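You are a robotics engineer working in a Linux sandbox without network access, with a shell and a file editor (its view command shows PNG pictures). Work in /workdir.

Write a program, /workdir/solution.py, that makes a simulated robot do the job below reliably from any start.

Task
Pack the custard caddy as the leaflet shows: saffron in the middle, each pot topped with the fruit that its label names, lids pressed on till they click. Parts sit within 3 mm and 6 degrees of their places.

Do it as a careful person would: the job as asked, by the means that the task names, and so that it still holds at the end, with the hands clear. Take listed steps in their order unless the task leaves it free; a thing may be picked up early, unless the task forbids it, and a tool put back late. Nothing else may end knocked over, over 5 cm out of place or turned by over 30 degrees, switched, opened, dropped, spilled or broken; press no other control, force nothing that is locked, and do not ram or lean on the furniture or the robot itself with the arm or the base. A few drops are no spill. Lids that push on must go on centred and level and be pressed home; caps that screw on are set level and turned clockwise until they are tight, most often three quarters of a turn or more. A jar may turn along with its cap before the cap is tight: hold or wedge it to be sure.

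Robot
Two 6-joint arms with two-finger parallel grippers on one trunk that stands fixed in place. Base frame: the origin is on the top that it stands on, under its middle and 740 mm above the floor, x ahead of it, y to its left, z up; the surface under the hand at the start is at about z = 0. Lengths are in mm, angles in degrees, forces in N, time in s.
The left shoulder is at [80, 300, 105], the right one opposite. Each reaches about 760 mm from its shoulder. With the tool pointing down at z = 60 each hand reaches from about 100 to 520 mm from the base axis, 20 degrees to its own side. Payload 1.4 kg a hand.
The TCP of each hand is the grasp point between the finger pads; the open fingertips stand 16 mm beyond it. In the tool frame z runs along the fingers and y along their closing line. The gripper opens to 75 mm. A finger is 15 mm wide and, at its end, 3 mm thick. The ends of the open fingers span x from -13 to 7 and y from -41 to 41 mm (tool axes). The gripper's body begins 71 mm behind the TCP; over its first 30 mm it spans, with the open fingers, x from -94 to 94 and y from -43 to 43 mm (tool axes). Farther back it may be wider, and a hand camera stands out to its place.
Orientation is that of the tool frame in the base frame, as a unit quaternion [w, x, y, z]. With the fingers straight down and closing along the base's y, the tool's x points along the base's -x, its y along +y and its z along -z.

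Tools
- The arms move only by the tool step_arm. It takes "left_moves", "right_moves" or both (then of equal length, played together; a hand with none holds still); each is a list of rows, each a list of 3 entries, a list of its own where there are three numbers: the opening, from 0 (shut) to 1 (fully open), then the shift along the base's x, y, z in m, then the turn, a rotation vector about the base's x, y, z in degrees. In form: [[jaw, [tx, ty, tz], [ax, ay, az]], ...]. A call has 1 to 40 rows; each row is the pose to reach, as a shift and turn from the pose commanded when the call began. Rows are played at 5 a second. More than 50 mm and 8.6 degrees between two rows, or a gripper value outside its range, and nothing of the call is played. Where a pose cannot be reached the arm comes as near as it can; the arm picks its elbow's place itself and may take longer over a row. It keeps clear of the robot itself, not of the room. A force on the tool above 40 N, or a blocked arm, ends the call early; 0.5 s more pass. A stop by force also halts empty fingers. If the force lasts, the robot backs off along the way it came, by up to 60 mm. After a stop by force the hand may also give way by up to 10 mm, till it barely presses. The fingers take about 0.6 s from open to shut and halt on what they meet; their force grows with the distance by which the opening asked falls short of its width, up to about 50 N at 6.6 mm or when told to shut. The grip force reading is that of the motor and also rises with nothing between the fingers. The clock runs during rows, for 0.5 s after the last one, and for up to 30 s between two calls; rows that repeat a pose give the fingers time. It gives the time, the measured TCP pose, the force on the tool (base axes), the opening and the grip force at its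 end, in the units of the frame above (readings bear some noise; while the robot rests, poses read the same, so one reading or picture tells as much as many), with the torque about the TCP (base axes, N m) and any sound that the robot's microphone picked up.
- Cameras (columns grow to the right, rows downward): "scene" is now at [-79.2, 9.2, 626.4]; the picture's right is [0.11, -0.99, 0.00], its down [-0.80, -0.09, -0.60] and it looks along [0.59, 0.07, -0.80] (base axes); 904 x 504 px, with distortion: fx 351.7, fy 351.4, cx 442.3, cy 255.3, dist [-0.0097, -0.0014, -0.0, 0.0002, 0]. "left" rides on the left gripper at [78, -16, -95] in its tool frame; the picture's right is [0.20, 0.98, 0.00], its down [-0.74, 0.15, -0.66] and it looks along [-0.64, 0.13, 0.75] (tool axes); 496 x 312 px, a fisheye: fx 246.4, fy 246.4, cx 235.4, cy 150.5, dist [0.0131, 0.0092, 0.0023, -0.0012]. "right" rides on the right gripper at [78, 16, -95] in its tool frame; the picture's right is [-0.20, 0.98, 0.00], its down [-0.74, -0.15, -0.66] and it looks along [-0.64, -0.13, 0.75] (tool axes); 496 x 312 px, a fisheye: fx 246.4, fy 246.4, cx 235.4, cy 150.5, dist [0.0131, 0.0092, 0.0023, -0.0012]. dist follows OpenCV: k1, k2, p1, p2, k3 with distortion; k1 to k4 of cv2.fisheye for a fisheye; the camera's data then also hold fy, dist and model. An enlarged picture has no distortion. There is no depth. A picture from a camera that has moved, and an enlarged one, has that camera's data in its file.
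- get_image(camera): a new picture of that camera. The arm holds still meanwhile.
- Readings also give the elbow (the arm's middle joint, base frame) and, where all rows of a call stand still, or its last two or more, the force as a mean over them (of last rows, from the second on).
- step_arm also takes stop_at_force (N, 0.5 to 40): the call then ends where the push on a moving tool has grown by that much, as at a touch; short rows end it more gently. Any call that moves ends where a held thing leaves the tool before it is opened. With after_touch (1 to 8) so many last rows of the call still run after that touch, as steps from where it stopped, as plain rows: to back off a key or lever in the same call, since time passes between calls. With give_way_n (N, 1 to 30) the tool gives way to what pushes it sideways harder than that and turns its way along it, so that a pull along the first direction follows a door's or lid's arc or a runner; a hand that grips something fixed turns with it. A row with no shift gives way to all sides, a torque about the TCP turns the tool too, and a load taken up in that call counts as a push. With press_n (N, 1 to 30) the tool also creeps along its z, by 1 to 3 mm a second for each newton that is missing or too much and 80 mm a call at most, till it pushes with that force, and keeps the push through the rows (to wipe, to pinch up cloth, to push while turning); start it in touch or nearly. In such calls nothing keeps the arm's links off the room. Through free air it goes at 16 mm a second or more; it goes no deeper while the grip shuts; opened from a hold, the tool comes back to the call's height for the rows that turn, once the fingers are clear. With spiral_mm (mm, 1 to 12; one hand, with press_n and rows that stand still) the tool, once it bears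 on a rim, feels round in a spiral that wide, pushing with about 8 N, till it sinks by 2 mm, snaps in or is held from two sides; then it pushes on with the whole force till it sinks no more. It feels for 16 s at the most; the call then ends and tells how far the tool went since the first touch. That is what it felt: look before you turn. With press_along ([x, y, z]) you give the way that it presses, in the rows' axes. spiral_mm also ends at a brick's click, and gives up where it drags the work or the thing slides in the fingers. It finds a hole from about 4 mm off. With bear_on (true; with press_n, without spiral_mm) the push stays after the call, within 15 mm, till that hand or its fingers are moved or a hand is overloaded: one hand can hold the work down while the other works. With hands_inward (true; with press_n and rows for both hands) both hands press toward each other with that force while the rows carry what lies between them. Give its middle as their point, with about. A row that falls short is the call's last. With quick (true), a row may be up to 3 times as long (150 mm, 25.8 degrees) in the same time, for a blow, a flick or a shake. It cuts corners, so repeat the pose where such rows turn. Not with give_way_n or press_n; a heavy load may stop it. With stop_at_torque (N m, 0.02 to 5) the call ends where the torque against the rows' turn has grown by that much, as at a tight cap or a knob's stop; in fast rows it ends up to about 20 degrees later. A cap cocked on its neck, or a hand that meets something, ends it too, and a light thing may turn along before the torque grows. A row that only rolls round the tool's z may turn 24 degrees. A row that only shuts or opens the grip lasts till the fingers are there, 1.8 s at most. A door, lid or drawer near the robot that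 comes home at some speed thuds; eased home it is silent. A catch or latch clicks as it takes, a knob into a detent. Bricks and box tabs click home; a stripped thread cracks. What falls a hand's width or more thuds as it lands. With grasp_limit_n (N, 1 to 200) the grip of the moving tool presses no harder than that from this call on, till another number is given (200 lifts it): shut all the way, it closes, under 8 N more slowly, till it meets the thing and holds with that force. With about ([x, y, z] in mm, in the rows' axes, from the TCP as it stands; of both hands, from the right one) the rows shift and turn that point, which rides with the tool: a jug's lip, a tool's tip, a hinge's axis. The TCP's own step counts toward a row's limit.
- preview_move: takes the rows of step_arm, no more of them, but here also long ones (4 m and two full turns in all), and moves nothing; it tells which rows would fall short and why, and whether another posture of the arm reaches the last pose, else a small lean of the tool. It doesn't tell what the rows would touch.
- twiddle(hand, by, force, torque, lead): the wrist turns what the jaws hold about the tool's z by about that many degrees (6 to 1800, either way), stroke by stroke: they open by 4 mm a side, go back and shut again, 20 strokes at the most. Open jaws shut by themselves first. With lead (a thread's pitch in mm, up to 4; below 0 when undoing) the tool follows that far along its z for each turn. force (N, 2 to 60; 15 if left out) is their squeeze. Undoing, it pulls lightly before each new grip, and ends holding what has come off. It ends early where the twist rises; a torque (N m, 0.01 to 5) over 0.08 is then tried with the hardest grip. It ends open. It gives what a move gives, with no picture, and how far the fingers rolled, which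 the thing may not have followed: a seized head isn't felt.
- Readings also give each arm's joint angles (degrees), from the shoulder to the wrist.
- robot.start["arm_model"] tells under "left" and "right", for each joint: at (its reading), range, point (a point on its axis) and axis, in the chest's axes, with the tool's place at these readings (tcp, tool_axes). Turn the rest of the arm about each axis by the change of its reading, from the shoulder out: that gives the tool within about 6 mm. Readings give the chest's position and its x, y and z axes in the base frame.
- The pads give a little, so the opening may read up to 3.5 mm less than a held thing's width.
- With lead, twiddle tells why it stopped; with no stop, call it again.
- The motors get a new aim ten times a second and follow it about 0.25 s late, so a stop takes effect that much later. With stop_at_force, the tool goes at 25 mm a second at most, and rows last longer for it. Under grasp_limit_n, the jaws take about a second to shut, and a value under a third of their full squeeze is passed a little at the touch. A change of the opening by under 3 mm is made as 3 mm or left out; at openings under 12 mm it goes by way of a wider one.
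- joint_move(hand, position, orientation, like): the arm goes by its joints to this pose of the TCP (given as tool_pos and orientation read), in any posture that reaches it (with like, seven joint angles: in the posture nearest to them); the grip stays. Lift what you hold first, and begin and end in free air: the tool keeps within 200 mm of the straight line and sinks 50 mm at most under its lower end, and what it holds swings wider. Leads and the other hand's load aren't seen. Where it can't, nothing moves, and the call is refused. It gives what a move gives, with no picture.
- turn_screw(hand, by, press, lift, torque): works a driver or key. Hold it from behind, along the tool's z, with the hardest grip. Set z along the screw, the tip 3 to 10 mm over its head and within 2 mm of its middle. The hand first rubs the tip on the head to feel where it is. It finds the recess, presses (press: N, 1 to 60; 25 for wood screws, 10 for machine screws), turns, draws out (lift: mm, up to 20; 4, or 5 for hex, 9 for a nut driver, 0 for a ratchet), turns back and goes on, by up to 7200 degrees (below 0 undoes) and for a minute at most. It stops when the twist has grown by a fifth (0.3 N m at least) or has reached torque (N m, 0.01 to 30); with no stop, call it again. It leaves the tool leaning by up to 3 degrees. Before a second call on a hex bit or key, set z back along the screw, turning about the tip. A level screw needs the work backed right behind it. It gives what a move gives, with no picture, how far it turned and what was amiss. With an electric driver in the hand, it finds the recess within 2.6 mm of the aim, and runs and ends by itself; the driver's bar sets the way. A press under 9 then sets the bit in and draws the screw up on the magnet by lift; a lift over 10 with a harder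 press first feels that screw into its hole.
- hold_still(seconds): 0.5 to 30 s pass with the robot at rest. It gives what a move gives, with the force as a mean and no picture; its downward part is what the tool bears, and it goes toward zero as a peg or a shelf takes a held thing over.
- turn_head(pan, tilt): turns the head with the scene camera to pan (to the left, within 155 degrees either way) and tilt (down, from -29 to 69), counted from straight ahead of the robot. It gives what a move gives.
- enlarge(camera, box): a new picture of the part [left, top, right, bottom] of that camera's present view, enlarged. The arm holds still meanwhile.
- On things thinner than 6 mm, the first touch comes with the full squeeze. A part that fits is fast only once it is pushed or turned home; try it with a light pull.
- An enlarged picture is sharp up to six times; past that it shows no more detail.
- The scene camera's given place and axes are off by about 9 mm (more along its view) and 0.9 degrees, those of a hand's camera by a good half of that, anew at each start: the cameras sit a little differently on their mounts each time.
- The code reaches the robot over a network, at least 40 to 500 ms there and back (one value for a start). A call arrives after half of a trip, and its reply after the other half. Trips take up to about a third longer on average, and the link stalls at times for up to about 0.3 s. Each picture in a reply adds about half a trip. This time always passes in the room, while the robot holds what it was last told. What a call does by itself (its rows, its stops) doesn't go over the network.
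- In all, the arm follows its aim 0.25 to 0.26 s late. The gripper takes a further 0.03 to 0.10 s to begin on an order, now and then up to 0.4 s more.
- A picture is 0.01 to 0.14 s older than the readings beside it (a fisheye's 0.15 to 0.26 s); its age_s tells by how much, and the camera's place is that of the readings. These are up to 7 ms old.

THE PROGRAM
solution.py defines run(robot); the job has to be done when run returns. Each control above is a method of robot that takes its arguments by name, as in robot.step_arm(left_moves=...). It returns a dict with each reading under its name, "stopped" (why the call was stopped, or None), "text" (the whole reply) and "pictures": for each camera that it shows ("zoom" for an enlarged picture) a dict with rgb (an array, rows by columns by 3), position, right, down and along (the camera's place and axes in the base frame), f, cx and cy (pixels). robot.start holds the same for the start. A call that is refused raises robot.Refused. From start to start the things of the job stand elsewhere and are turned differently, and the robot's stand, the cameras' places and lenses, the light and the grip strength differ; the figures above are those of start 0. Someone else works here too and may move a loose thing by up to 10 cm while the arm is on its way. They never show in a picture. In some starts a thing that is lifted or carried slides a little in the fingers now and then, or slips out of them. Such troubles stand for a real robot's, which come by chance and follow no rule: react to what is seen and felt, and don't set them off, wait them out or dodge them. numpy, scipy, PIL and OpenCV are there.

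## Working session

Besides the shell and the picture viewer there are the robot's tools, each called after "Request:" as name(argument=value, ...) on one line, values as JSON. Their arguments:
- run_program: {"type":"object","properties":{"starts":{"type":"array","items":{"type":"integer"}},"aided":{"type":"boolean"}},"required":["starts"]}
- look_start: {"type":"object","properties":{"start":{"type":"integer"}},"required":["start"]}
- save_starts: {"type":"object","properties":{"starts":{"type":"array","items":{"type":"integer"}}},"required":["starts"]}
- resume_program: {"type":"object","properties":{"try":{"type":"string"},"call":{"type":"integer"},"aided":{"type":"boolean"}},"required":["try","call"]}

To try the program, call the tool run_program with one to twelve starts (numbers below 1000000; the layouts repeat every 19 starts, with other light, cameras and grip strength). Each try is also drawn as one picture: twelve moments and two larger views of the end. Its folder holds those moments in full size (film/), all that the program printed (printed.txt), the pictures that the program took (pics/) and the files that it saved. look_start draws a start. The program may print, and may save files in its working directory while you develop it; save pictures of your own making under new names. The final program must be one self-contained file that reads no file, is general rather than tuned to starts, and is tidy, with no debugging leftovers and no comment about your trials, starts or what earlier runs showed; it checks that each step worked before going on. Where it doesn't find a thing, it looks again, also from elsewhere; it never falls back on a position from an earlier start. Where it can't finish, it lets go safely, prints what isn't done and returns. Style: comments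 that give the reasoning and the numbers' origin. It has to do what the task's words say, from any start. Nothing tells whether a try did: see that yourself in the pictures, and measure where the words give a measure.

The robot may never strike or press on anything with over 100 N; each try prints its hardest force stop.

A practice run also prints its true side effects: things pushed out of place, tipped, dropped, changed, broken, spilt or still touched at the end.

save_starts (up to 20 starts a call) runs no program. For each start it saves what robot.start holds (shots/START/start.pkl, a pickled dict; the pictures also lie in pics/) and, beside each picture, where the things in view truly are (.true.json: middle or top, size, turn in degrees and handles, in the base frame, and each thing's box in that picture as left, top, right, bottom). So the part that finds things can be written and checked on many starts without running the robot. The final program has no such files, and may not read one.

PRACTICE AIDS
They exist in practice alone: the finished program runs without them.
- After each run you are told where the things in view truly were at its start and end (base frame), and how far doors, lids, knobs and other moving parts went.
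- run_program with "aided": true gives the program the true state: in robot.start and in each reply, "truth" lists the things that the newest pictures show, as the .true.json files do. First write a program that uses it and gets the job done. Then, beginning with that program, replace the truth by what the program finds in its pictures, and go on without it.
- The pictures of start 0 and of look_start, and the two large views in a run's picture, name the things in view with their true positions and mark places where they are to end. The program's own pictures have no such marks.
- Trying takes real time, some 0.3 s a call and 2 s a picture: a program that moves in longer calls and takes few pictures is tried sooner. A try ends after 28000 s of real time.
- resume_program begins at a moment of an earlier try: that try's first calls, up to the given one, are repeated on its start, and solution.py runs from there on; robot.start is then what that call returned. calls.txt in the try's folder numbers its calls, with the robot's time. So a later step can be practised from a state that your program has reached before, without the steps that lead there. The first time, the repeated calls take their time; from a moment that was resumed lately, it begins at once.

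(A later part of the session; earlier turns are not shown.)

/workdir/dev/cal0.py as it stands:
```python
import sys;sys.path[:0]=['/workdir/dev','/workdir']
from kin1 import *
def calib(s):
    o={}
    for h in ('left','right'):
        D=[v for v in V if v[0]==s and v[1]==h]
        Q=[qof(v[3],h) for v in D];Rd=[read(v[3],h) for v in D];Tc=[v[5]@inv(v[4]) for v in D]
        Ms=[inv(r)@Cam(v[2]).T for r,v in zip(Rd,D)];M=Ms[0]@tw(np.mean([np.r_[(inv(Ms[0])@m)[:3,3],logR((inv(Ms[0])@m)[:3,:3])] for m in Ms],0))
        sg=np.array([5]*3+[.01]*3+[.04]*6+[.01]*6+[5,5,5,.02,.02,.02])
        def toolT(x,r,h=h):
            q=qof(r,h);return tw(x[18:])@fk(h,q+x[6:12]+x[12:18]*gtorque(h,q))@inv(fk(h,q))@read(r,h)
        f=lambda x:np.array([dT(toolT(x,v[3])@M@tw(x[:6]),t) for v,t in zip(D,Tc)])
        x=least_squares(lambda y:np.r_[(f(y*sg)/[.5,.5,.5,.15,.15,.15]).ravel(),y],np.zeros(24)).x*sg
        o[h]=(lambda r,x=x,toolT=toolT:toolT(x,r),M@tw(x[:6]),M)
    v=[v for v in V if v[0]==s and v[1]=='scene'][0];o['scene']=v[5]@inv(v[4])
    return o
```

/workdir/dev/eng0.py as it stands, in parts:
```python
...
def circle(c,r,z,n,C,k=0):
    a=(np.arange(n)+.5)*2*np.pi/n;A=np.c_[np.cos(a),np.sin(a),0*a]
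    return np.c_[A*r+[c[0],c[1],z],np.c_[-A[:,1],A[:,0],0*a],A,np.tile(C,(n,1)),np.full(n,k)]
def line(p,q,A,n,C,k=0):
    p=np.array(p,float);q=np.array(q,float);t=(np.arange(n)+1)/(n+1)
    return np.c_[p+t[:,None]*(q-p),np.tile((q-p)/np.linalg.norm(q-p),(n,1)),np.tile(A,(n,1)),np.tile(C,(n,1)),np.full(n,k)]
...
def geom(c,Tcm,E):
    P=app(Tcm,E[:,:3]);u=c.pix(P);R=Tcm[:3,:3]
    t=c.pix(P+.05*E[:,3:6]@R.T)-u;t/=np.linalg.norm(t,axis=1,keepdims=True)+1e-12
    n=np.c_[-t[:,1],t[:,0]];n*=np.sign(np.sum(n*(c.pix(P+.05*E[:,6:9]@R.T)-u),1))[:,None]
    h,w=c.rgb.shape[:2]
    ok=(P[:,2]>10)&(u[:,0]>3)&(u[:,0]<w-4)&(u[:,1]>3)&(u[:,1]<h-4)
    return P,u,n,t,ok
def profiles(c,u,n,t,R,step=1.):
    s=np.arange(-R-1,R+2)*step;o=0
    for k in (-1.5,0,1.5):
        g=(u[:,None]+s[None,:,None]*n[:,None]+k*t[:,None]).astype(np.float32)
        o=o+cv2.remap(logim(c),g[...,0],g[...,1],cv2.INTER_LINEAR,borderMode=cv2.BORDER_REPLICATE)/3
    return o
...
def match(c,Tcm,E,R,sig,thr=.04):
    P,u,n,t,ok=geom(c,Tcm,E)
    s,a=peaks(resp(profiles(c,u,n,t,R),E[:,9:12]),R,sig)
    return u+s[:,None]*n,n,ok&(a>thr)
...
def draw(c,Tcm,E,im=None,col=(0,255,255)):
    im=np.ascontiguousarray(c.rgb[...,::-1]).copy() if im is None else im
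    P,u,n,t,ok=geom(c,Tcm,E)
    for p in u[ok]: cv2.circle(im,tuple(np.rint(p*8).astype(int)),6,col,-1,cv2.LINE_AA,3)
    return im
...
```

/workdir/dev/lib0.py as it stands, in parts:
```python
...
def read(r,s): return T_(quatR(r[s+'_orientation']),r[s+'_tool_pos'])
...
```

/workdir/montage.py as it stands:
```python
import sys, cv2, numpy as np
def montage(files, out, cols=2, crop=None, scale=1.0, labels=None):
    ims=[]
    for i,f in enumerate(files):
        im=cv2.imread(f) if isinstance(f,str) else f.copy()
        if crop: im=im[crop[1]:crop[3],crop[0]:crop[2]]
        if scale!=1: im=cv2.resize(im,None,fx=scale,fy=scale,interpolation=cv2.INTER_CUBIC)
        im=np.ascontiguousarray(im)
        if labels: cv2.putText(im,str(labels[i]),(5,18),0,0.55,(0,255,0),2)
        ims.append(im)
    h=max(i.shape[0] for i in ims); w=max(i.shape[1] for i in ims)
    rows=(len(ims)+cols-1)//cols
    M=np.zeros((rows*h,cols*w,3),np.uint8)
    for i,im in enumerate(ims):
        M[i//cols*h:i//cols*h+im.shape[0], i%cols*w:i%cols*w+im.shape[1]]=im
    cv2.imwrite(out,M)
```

View /workdir/tmp/a.png

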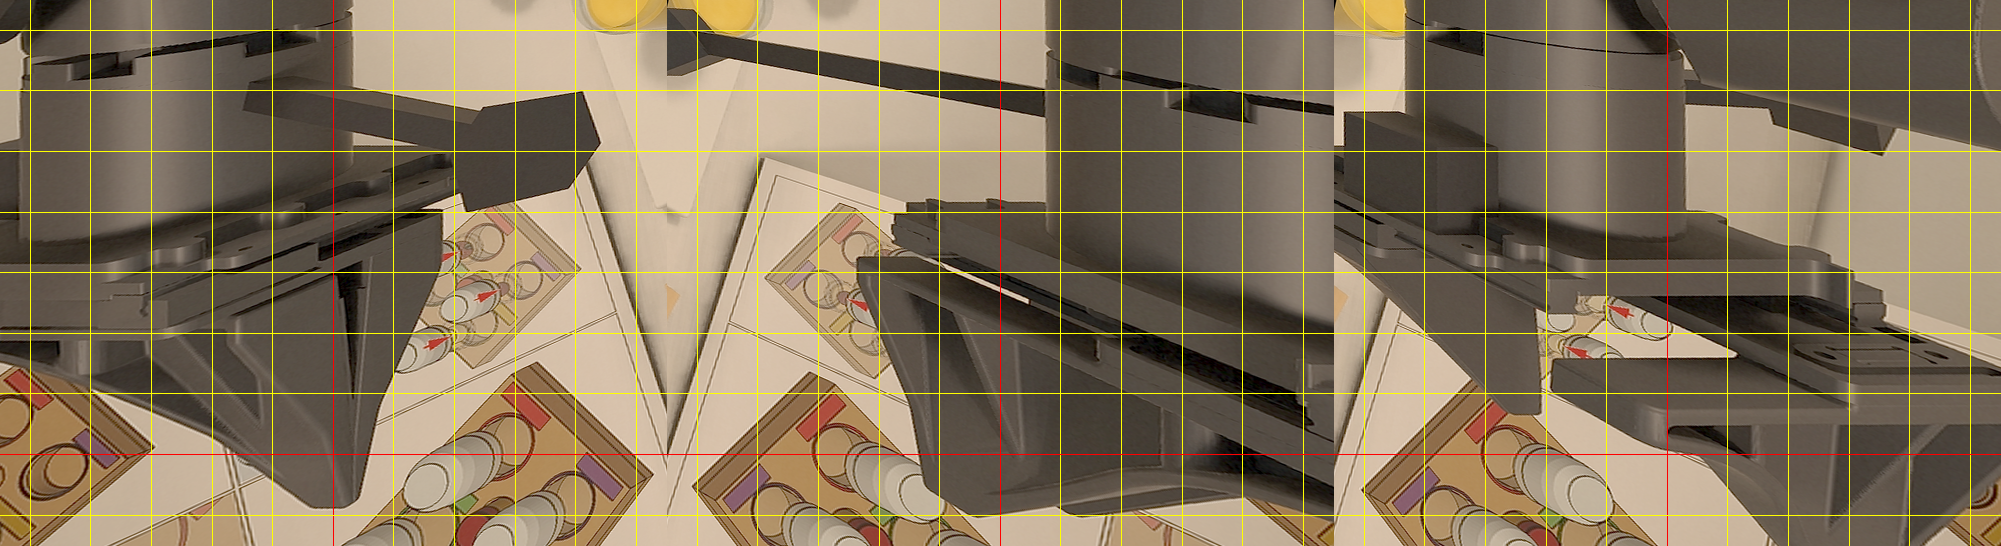

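```bash
cd /workdir/dev; export OMP_NUM_THREADS=1 OPENBLAS_NUM_THREADS=1; cat > fing1.py <<'E'
from cal0 import *
from montage import montage
C=calib(0)
st,log=pickle.load(open('/workdir/runs/008_start0/log.pkl','rb'))
P=[l for l in log if l[0]=='pic'];ims=[]
for i in (0,9):
  for sg in (-1,1):
    h=P[i][1];c=Cam(P[i][4])
    a,z=np.meshgrid(np.arange(-80,30,.25),np.arange(-90,30,.25))
    Q=np.stack([a,0*a+37.5*sg,z],-1)
    u=c.pix(app(inv(C[h][1]),Q)).astype(np.float32)
    im=cv2.remap(np.clip(255*(c.rgb[...,::-1]/255.)**0.5,0,255).astype(np.uint8),u[...,0],u[...,1],cv2.INTER_CUBIC)
    for k in range(-80,30,10): cv2.line(im,(int((k+80)/.25),0),(int((k+80)/.25),999),(0,200,200) if k else (0,0,255))
    for k in range(-90,30,10): cv2.line(im,(0,int((k+90)/.25)),(999,int((k+90)/.25)),(0,200,200) if k else (0,0,255))
    ims.append(im)
montage(ims,'/workdir/tmp/a.png',cols=4)
E
python3 fing1.py
```

```text
(no output)
```

View /workdir/tmp/a.png

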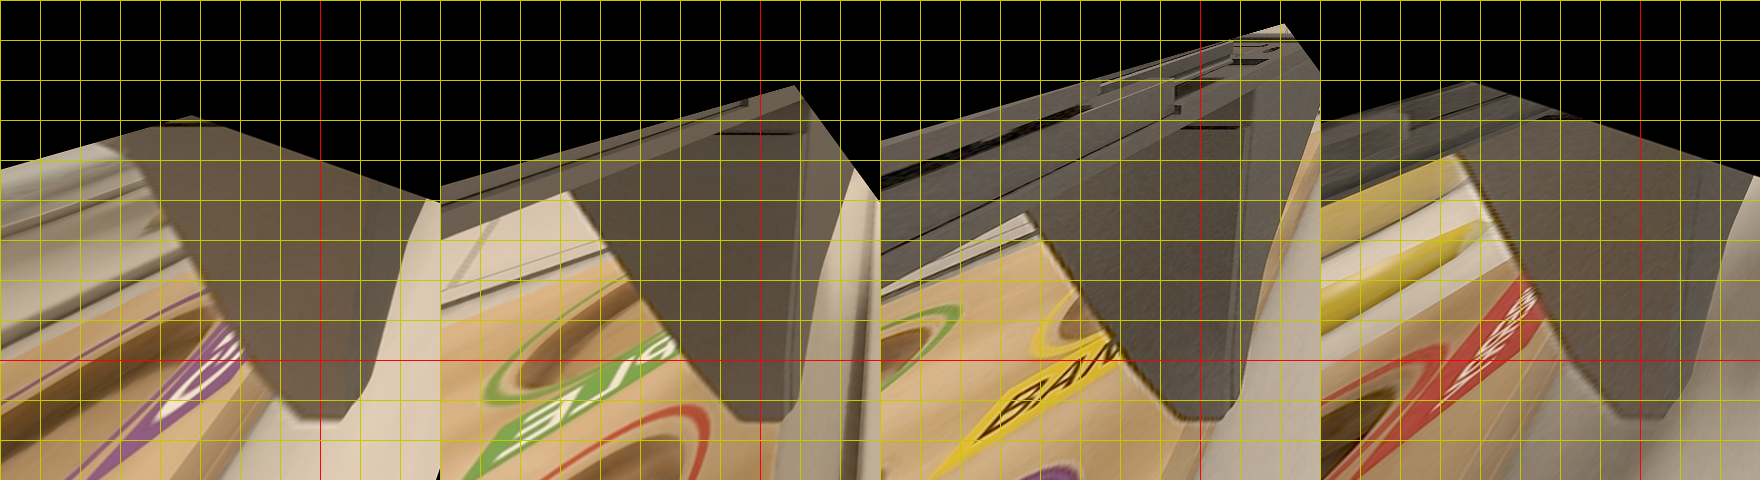

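```bash
cd /workdir/dev; export OMP_NUM_THREADS=1 OPENBLAS_NUM_THREADS=1; cat > fing2.py <<'E'
from cal0 import *
from montage import montage
C=calib(0)
st,log=pickle.load(open('/workdir/runs/008_start0/log.pkl','rb'))
P=[l for l in log if l[0]=='pic']
# polyline nodes (x, y beyond the half opening, z)
N0=np.array([[-44,2,-42],[-5,0,15],[5,0,15],[5,2.2,14],[5.5,4,8],[6.5,7,-5],[7.5,11,-17],[9,20,-35],[10.5,28,-50]],float)
def model(N,w):
    o=[]
    for sg in (-1,1):
        Q=N+[0,w/2,0];Q=Q*[1,sg,1]
        for k in range(len(N)-1):
            if k==2: continue
            A=[0,-sg,0.] if k<2 else [0,sg,0.]
            o.append(line(Q[k],Q[k+1],A,[14,4,2,5,7,6,6,5][k],[.6,.55,.45],k))
    return np.concatenate(o)
Vs=[]
for i,l in enumerate(P[:18]):
    jaw=[1,1,1,.7,.4,.4,.4,.15,0][i%9]
    if jaw>.3: Vs.append((l[1],Cam(l[4]),75*jaw))
N=N0.copy();Ms={h:C[h][1] for h in BASE};x=np.zeros(N.size+12)
for R,sig in ((20,10),(14,6),(10,4),(6,2),(4,1.5),(4,1.5)):
    def un(x): return N0+x[:N.size].reshape(-1,3),{h:C[h][1]@tw(x[N.size+6*k:][:6]) for k,h in enumerate(BASE)}
    N,Ms=un(x);obs=[]
    for h,c,w in Vs: obs.append(match(c,inv(Ms[h]),model(N,w),R,sig,.12))
    def f(x):
        N,Ms=un(x)
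        return np.concatenate([np.sum((c.pix(app(inv(Ms[h]),model(N,w)[ok,:3]))-q[ok])*n[ok],1)*(500/c.f)**.5 for (h,c,w),(q,n,ok) in zip(Vs,obs)])
    sg=np.r_[np.tile([3,3,.5],len(N)),([.6]*3+[.003]*3)*2]
    r=least_squares(lambda y:np.r_[f(y*sg)/.4,y],x/sg,loss='soft_l1');x=r.x*sg
N,Ms=un(x);print(N.round(2).tolist(),np.median(abs(f(x))),x[N.size:].round(3))
for h in Ms: print(h,Ms[h][:3,3].round(1))
montage([draw(c,inv(Ms[h]),model(N,w)) for h,c,w in [Vs[i] for i in (0,1,4,9)]],'/workdir/tmp/a.png',cols=4)
pickle.dump((N,Ms),open('/workdir/tmp/fing.pkl','wb'))
# profiles: rectify on the plane through the axis that faces the camera
ims=[]
for i,c0 in ((23,[318,271,10]),(22,[318,271,10]),(29,[345,-267,10]),(28,[345,-267,10])):
    h=P[i][1];c=Cam(P[i][4]);Tc=C[h][0](P[i][5])@C[h][1];d=np.array(c0)-Tc[:3,3];d[2]=0;d/=np.linalg.norm(d);e=np.array([d[1],-d[0],0])
    a,z=np.meshgrid(np.arange(-40,40,1/6),-np.arange(-70,15,1/6))
    u=c.pix(app(inv(Tc),c0+a[...,None]*e+z[...,None]*[0,0,1.])).astype(np.float32)
    im=cv2.remap(c.rgb[...,::-1],u[...,0],u[...,1],cv2.INTER_CUBIC);im=cv2.normalize(im,None,-40,290,cv2.NORM_MINMAX)
    for k in range(-40,40,10):
        for j in range(-10,70,10): cv2.drawMarker(im,((k+40)*6,(70-j)*6),(0,0,255) if k==0 or j==0 else (255,0,0),0,7)
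    ims.append(im);print(Tc[:3,3].round())
montage(ims,'/workdir/tmp/b.png',cols=4)
E
python3 fing2.py
```

```text
[[-57.53, 2.77, -41.92], [-7.98, -0.34, 12.35], [-6.5, 0.28, 15.01], [6.07, 3.08, 14.01], [6.1, 4.13, 8.0], [6.16, 7.4, -10.61], [6.58, 8.55, -14.58], [6.84, 18.89, -39.56], [25.44, 10.95, -49.75]] 0.2931090952288447 [ 0.825 -0.343  0.368  0.003 -0.006  0.003 -0.071 -0.675  0.374  0.001
 -0.     0.002]
left [ 75.6 -11.5 -90.2]
right [  82.7    9.  -104.1]
[167. 299.  98.]
[213. 292. 148.]
[ 159. -292.  109.]
[ 209. -286.  145.]
```

View /workdir/tmp/a.png

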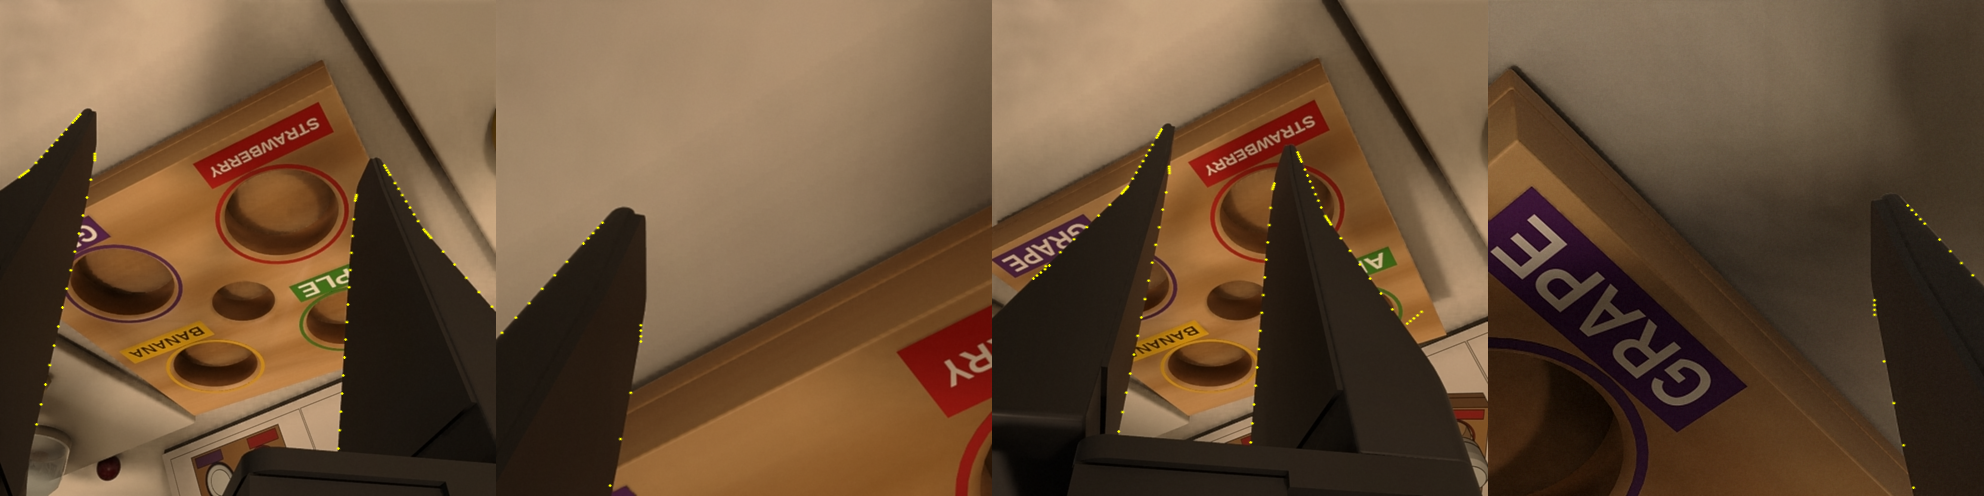

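View /workdir/tmp/b.png

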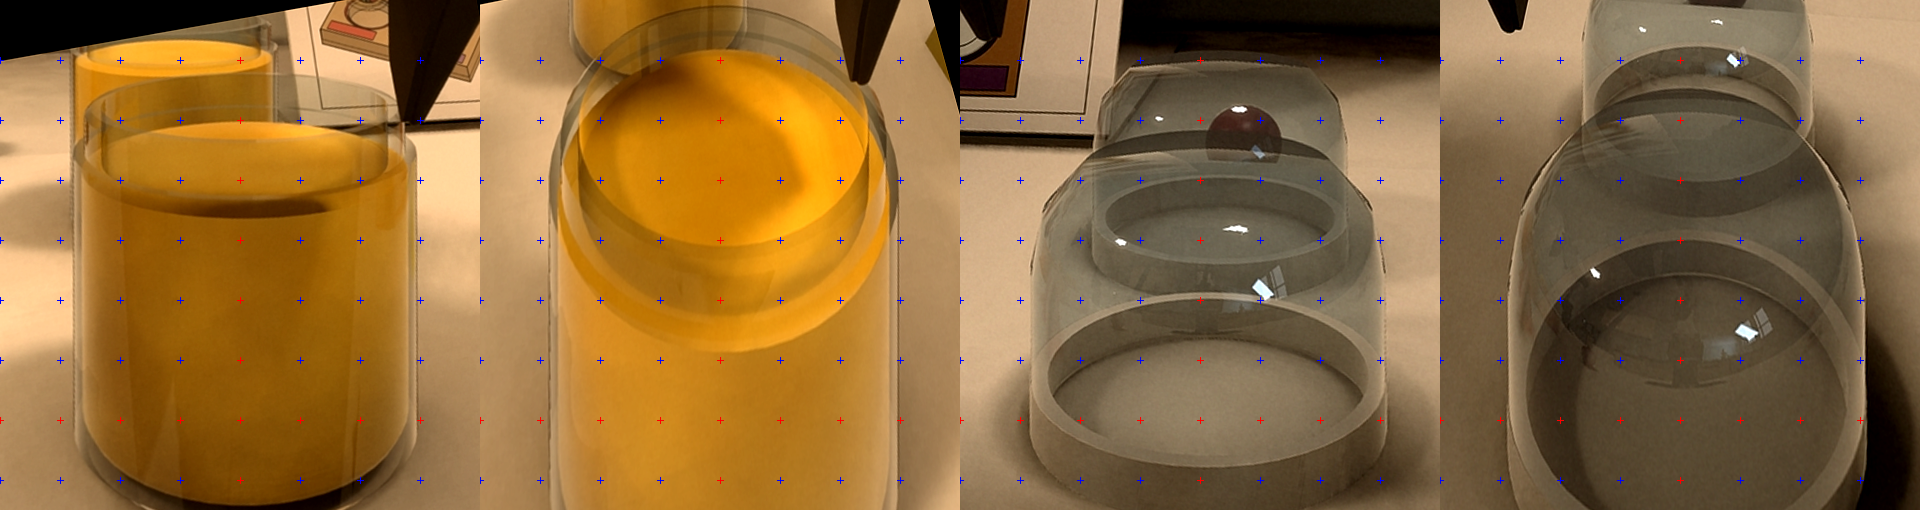

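```bash
cd /workdir
cd dev; export OMP_NUM_THREADS=1 OPENBLAS_NUM_THREADS=1
python3 - <<'E'
s=open('fing2.py').read()
s=s[:s.index('# profiles')]
s=s.replace("N0=np.array([[-44,2,-42],[-5,0,15],[5,0,15],[5,2.2,14],[5.5,4,8],[6.5,7,-5],[7.5,11,-17],[9,20,-35],[10.5,28,-50]],float)","N0=np.array([[-45,2,-30],[-5.5,0,15],[5,0,15],[6,3,14],[6.3,5,3],[6.5,8,-12],[7,17,-35]],float)")
s=s.replace("[14,4,2,5,7,6,6,5]","[14,5,2,5,6,8]").replace("np.tile([3,3,.5],len(N))","[4,2,.02, 1,.3,.3, .1,.3,.3, .5,1,.02, .5,1,.02, .5,1,.02, 1,2,.02]")
open('fing2.py','w').write(s)
E
python3 fing2.py
cat > hough.py <<'E'
from cal0 import *
from montage import montage
C=calib(0);N,Ms=pickle.load(open('/workdir/tmp/fing.pkl','rb'))
st,log=pickle.load(open('/workdir/runs/008_start0/log.pkl','rb'))
P=[l for l in log if l[0]=='pic']
def fit(idx,c0,circ,names):
    Vs=[(Cam(P[i][4]),inv(C[P[i][1]][0](P[i][5])@C[P[i][1]][1])) for i in idx]
    def model(x,k):
        Tc=Vs[k][1]@T_(np.eye(3),c0+x[-3*len(Vs):].reshape(-1,3)[k]+x[-3*len(Vs)-3:][:3]);cp=inv(Tc)[:3,3];a0=np.arctan2(cp[1],cp[0]);o=[]
        for j,(r,z,lo,hi,Cc) in enumerate(circ):
            e=circle((0,0),r+x[2*j],z+x[2*j+1],72,Cc,j);a=abs((np.arange(72)+.5)*5-180);a=180-a
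            o.append(e[(a>=lo)&(a<=hi)])
        return Tc@T_(rv([0,0,a0]),[0,0,0]),np.concatenate(o)
    x=np.zeros(2*len(circ)+3+3*len(Vs));sg=np.r_[np.ones(2*len(circ)),1,1,.3,np.full(3*len(Vs),.3)]
    for R,s in ((8,4),(6,3),(5,2),(4,1.5),(3,1)):
        obs=[match(Vs[k][0],*model(x,k),R,s,.015) for k in range(len(Vs))]
        def f(x):
            o=[]
            for k,(q,n,ok) in enumerate(obs):
                T,E=model(x,k);o.append(np.sum((Vs[k][0].pix(app(T,E[ok,:3]))-q[ok])*n[ok],1))
            return np.concatenate(o)
        x=least_squares(lambda y:np.r_[f(y*sg)/.6,y],x/sg,loss='cauchy').x*sg
    for j,c in enumerate(circ):
        print(names[j],round(c[0]+x[2*j],2),round(c[1]+x[2*j+1],2))
        for k in range(len(Vs)):
            T,E=model(x,k);E=E[E[:,12]==j];_,u,n,t,ok=geom(Vs[k][0],T,E);p=profiles(Vs[k][0],u,n,t,2)
            a=np.degrees(abs(np.arctan2(E[:,1],E[:,0])));d=p[:,5]-p[:,1]
            print('    ',' '.join('%d:%s'%(lo,np.rint(100*np.median(d[(a>lo)&(a<lo+45)&ok],0)).astype(int)) for lo in (0,45,90,135) if ((a>lo)&(a<lo+45)&ok).any()))
    print(x[2*len(circ):].round(2))
    return [draw(Vs[k][0],*model(x,k)) for k in range(len(Vs))]
Z=[0,0,0]
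ims=fit((21,22,23),np.array([318,271,10.]),[(26.3,44.5,0,180,Z),(26.3,3,0,70,Z),(28,0,0,70,Z),(26,53,0,180,Z),(24,53,0,180,Z),(24,45,90,180,Z),(28,45,0,180,Z)],['custard top','custard foot','foot','rim out','rim in','neck in','shoulder'])
ims+=fit((27,28,29),np.array([345,-267,10.]),[(29.5,8,0,180,Z),(26.3,8,0,180,Z),(29.5,0,0,80,Z),(26.3,0,110,180,Z)],['skirt top out','skirt top in','foot out','foot in'])
montage(ims,'/workdir/tmp/b.png',cols=3)
E
python3 hough.py
```

```text
[[-45.29, 1.82, -30.0], [-6.69, -0.11, 14.61], [4.99, 0.32, 16.39], [6.17, 2.94, 14.0], [6.15, 4.92, 3.0], [6.35, 7.48, -12.0], [7.09, 16.56, -35.0]] 0.29767520374062584 [ 0.851 -0.166 -0.242  0.001 -0.006  0.002 -0.275 -0.234 -0.105  0.002
  0.001  0.001]
left [ 75.9 -11.6 -90.8]
right [  82.8    8.8 -104.8]
custard top 26.73 42.84
     0:[-10  -5  19] 45:[-57 -49 -15] 90:[-23 -13  45] 135:[-10   4  75]
     0:[-11 -10   1] 45:[-17  -9  37] 90:[-14  -5  48] 135:[-16  -2  39]
     0:[23 27 26] 45:[ 1  7 20] 90:[-5 -5  5] 135:[-38 -35 -38]
custard foot 26.64 4.1
     0:[-13 -12  -9] 45:[-12 -10  -6]
     0:[-34 -31 -18] 45:[-18 -15  -8]
     0:[-20 -16   2] 45:[-16 -12   0]
foot 28.15 1.44
     0:[1 1 2] 45:[ 0 -2 -6]
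     0:[20 19 23] 45:[ -5  -6 -10]
     0:[-18 -19 -24] 45:[12 12 14]
rim out 25.36 52.94
     0:[3 3 8] 45:[-4 -2  3] 90:[9 6 7] 135:[11  9  9]
     0:[2 2 6] 45:[-1 -1  2] 90:[15 12  6] 135:[17 14  6]
     0:[ -4  -3 -11] 45:[-17 -17 -21] 90:[ 16  11 -22] 135:[24 20  5]
rim in 23.59 52.92
     0:[-28 -26 -18] 45:[-8 -7  1] 90:[-15  -5  11] 135:[ 5  8 15]
     0:[-13 -11  -1] 45:[-27 -23  -5] 90:[-9 -4  4] 135:[-6 -6 -7]
     0:[-13  -9  12] 45:[-4  0 24] 90:[7 6 7] 135:[16 14 14]
neck in 26.63 42.9
     90:[-22 -12  47] 135:[-10   4  76]
     90:[-12  -2  48] 135:[-16  -2  39]
     90:[-6 -6  7] 135:[-38 -36 -38]
shoulder 28.12 45.91
     0:[-4  2 33] 45:[37 37 43] 90:[22 19 20] 135:[ 9 10 16]
     0:[ 2  3 19] 45:[33 32 43] 90:[10  9 12] 135:[10  8  3]
     0:[ -3  -8 -23] 45:[14 17 30] 90:[6 4 4] 135:[  1  -1 -14]
[-0.75 -0.53  0.05 -0.11 -0.15 -0.06  0.7   0.02 -0.05 -0.06  0.07  0.35]
skirt top out 28.85 7.28
     0:[-3 -3 -3] 45:[5 5 4] 90:[5 4 5] 135:[6 6 7]
     0:[-3 -3 -3] 45:[3 3 3] 90:[6 6 6] 135:[19 18 18]
     0:[-23 -26 -32] 45:[4 4 3] 90:[8 7 8] 135:[37 38 41]
skirt top in 27.1 8.17
     0:[2 1 2] 45:[14 14 15] 90:[1 0 1] 135:[9 9 7]
     0:[1 1 1] 45:[12 12 13] 90:[3 3 3] 135:[22 22 21]
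     0:[-2 -2 -2] 45:[20 20 22] 90:[31 32 37] 135:[38 39 42]
foot out 30.1 0.02
     0:[3 3 3] 45:[3 4 5]
     0:[4 5 6] 45:[-13 -13 -13]
     0:[17 18 18] 45:[-11 -13 -14]
foot in 26.44 0.4
     90:[-2 -3 -3] 135:[-5 -6 -6]
     90:[-2 -3 -3] 135:[-8 -8 -7]
     90:[-20 -22 -24] 135:[-20 -21 -23]
[ 0.48  0.03  0.    0.11 -0.04 -0.02 -0.1   0.25  0.74  3.81 -0.71 -1.1 ]
```

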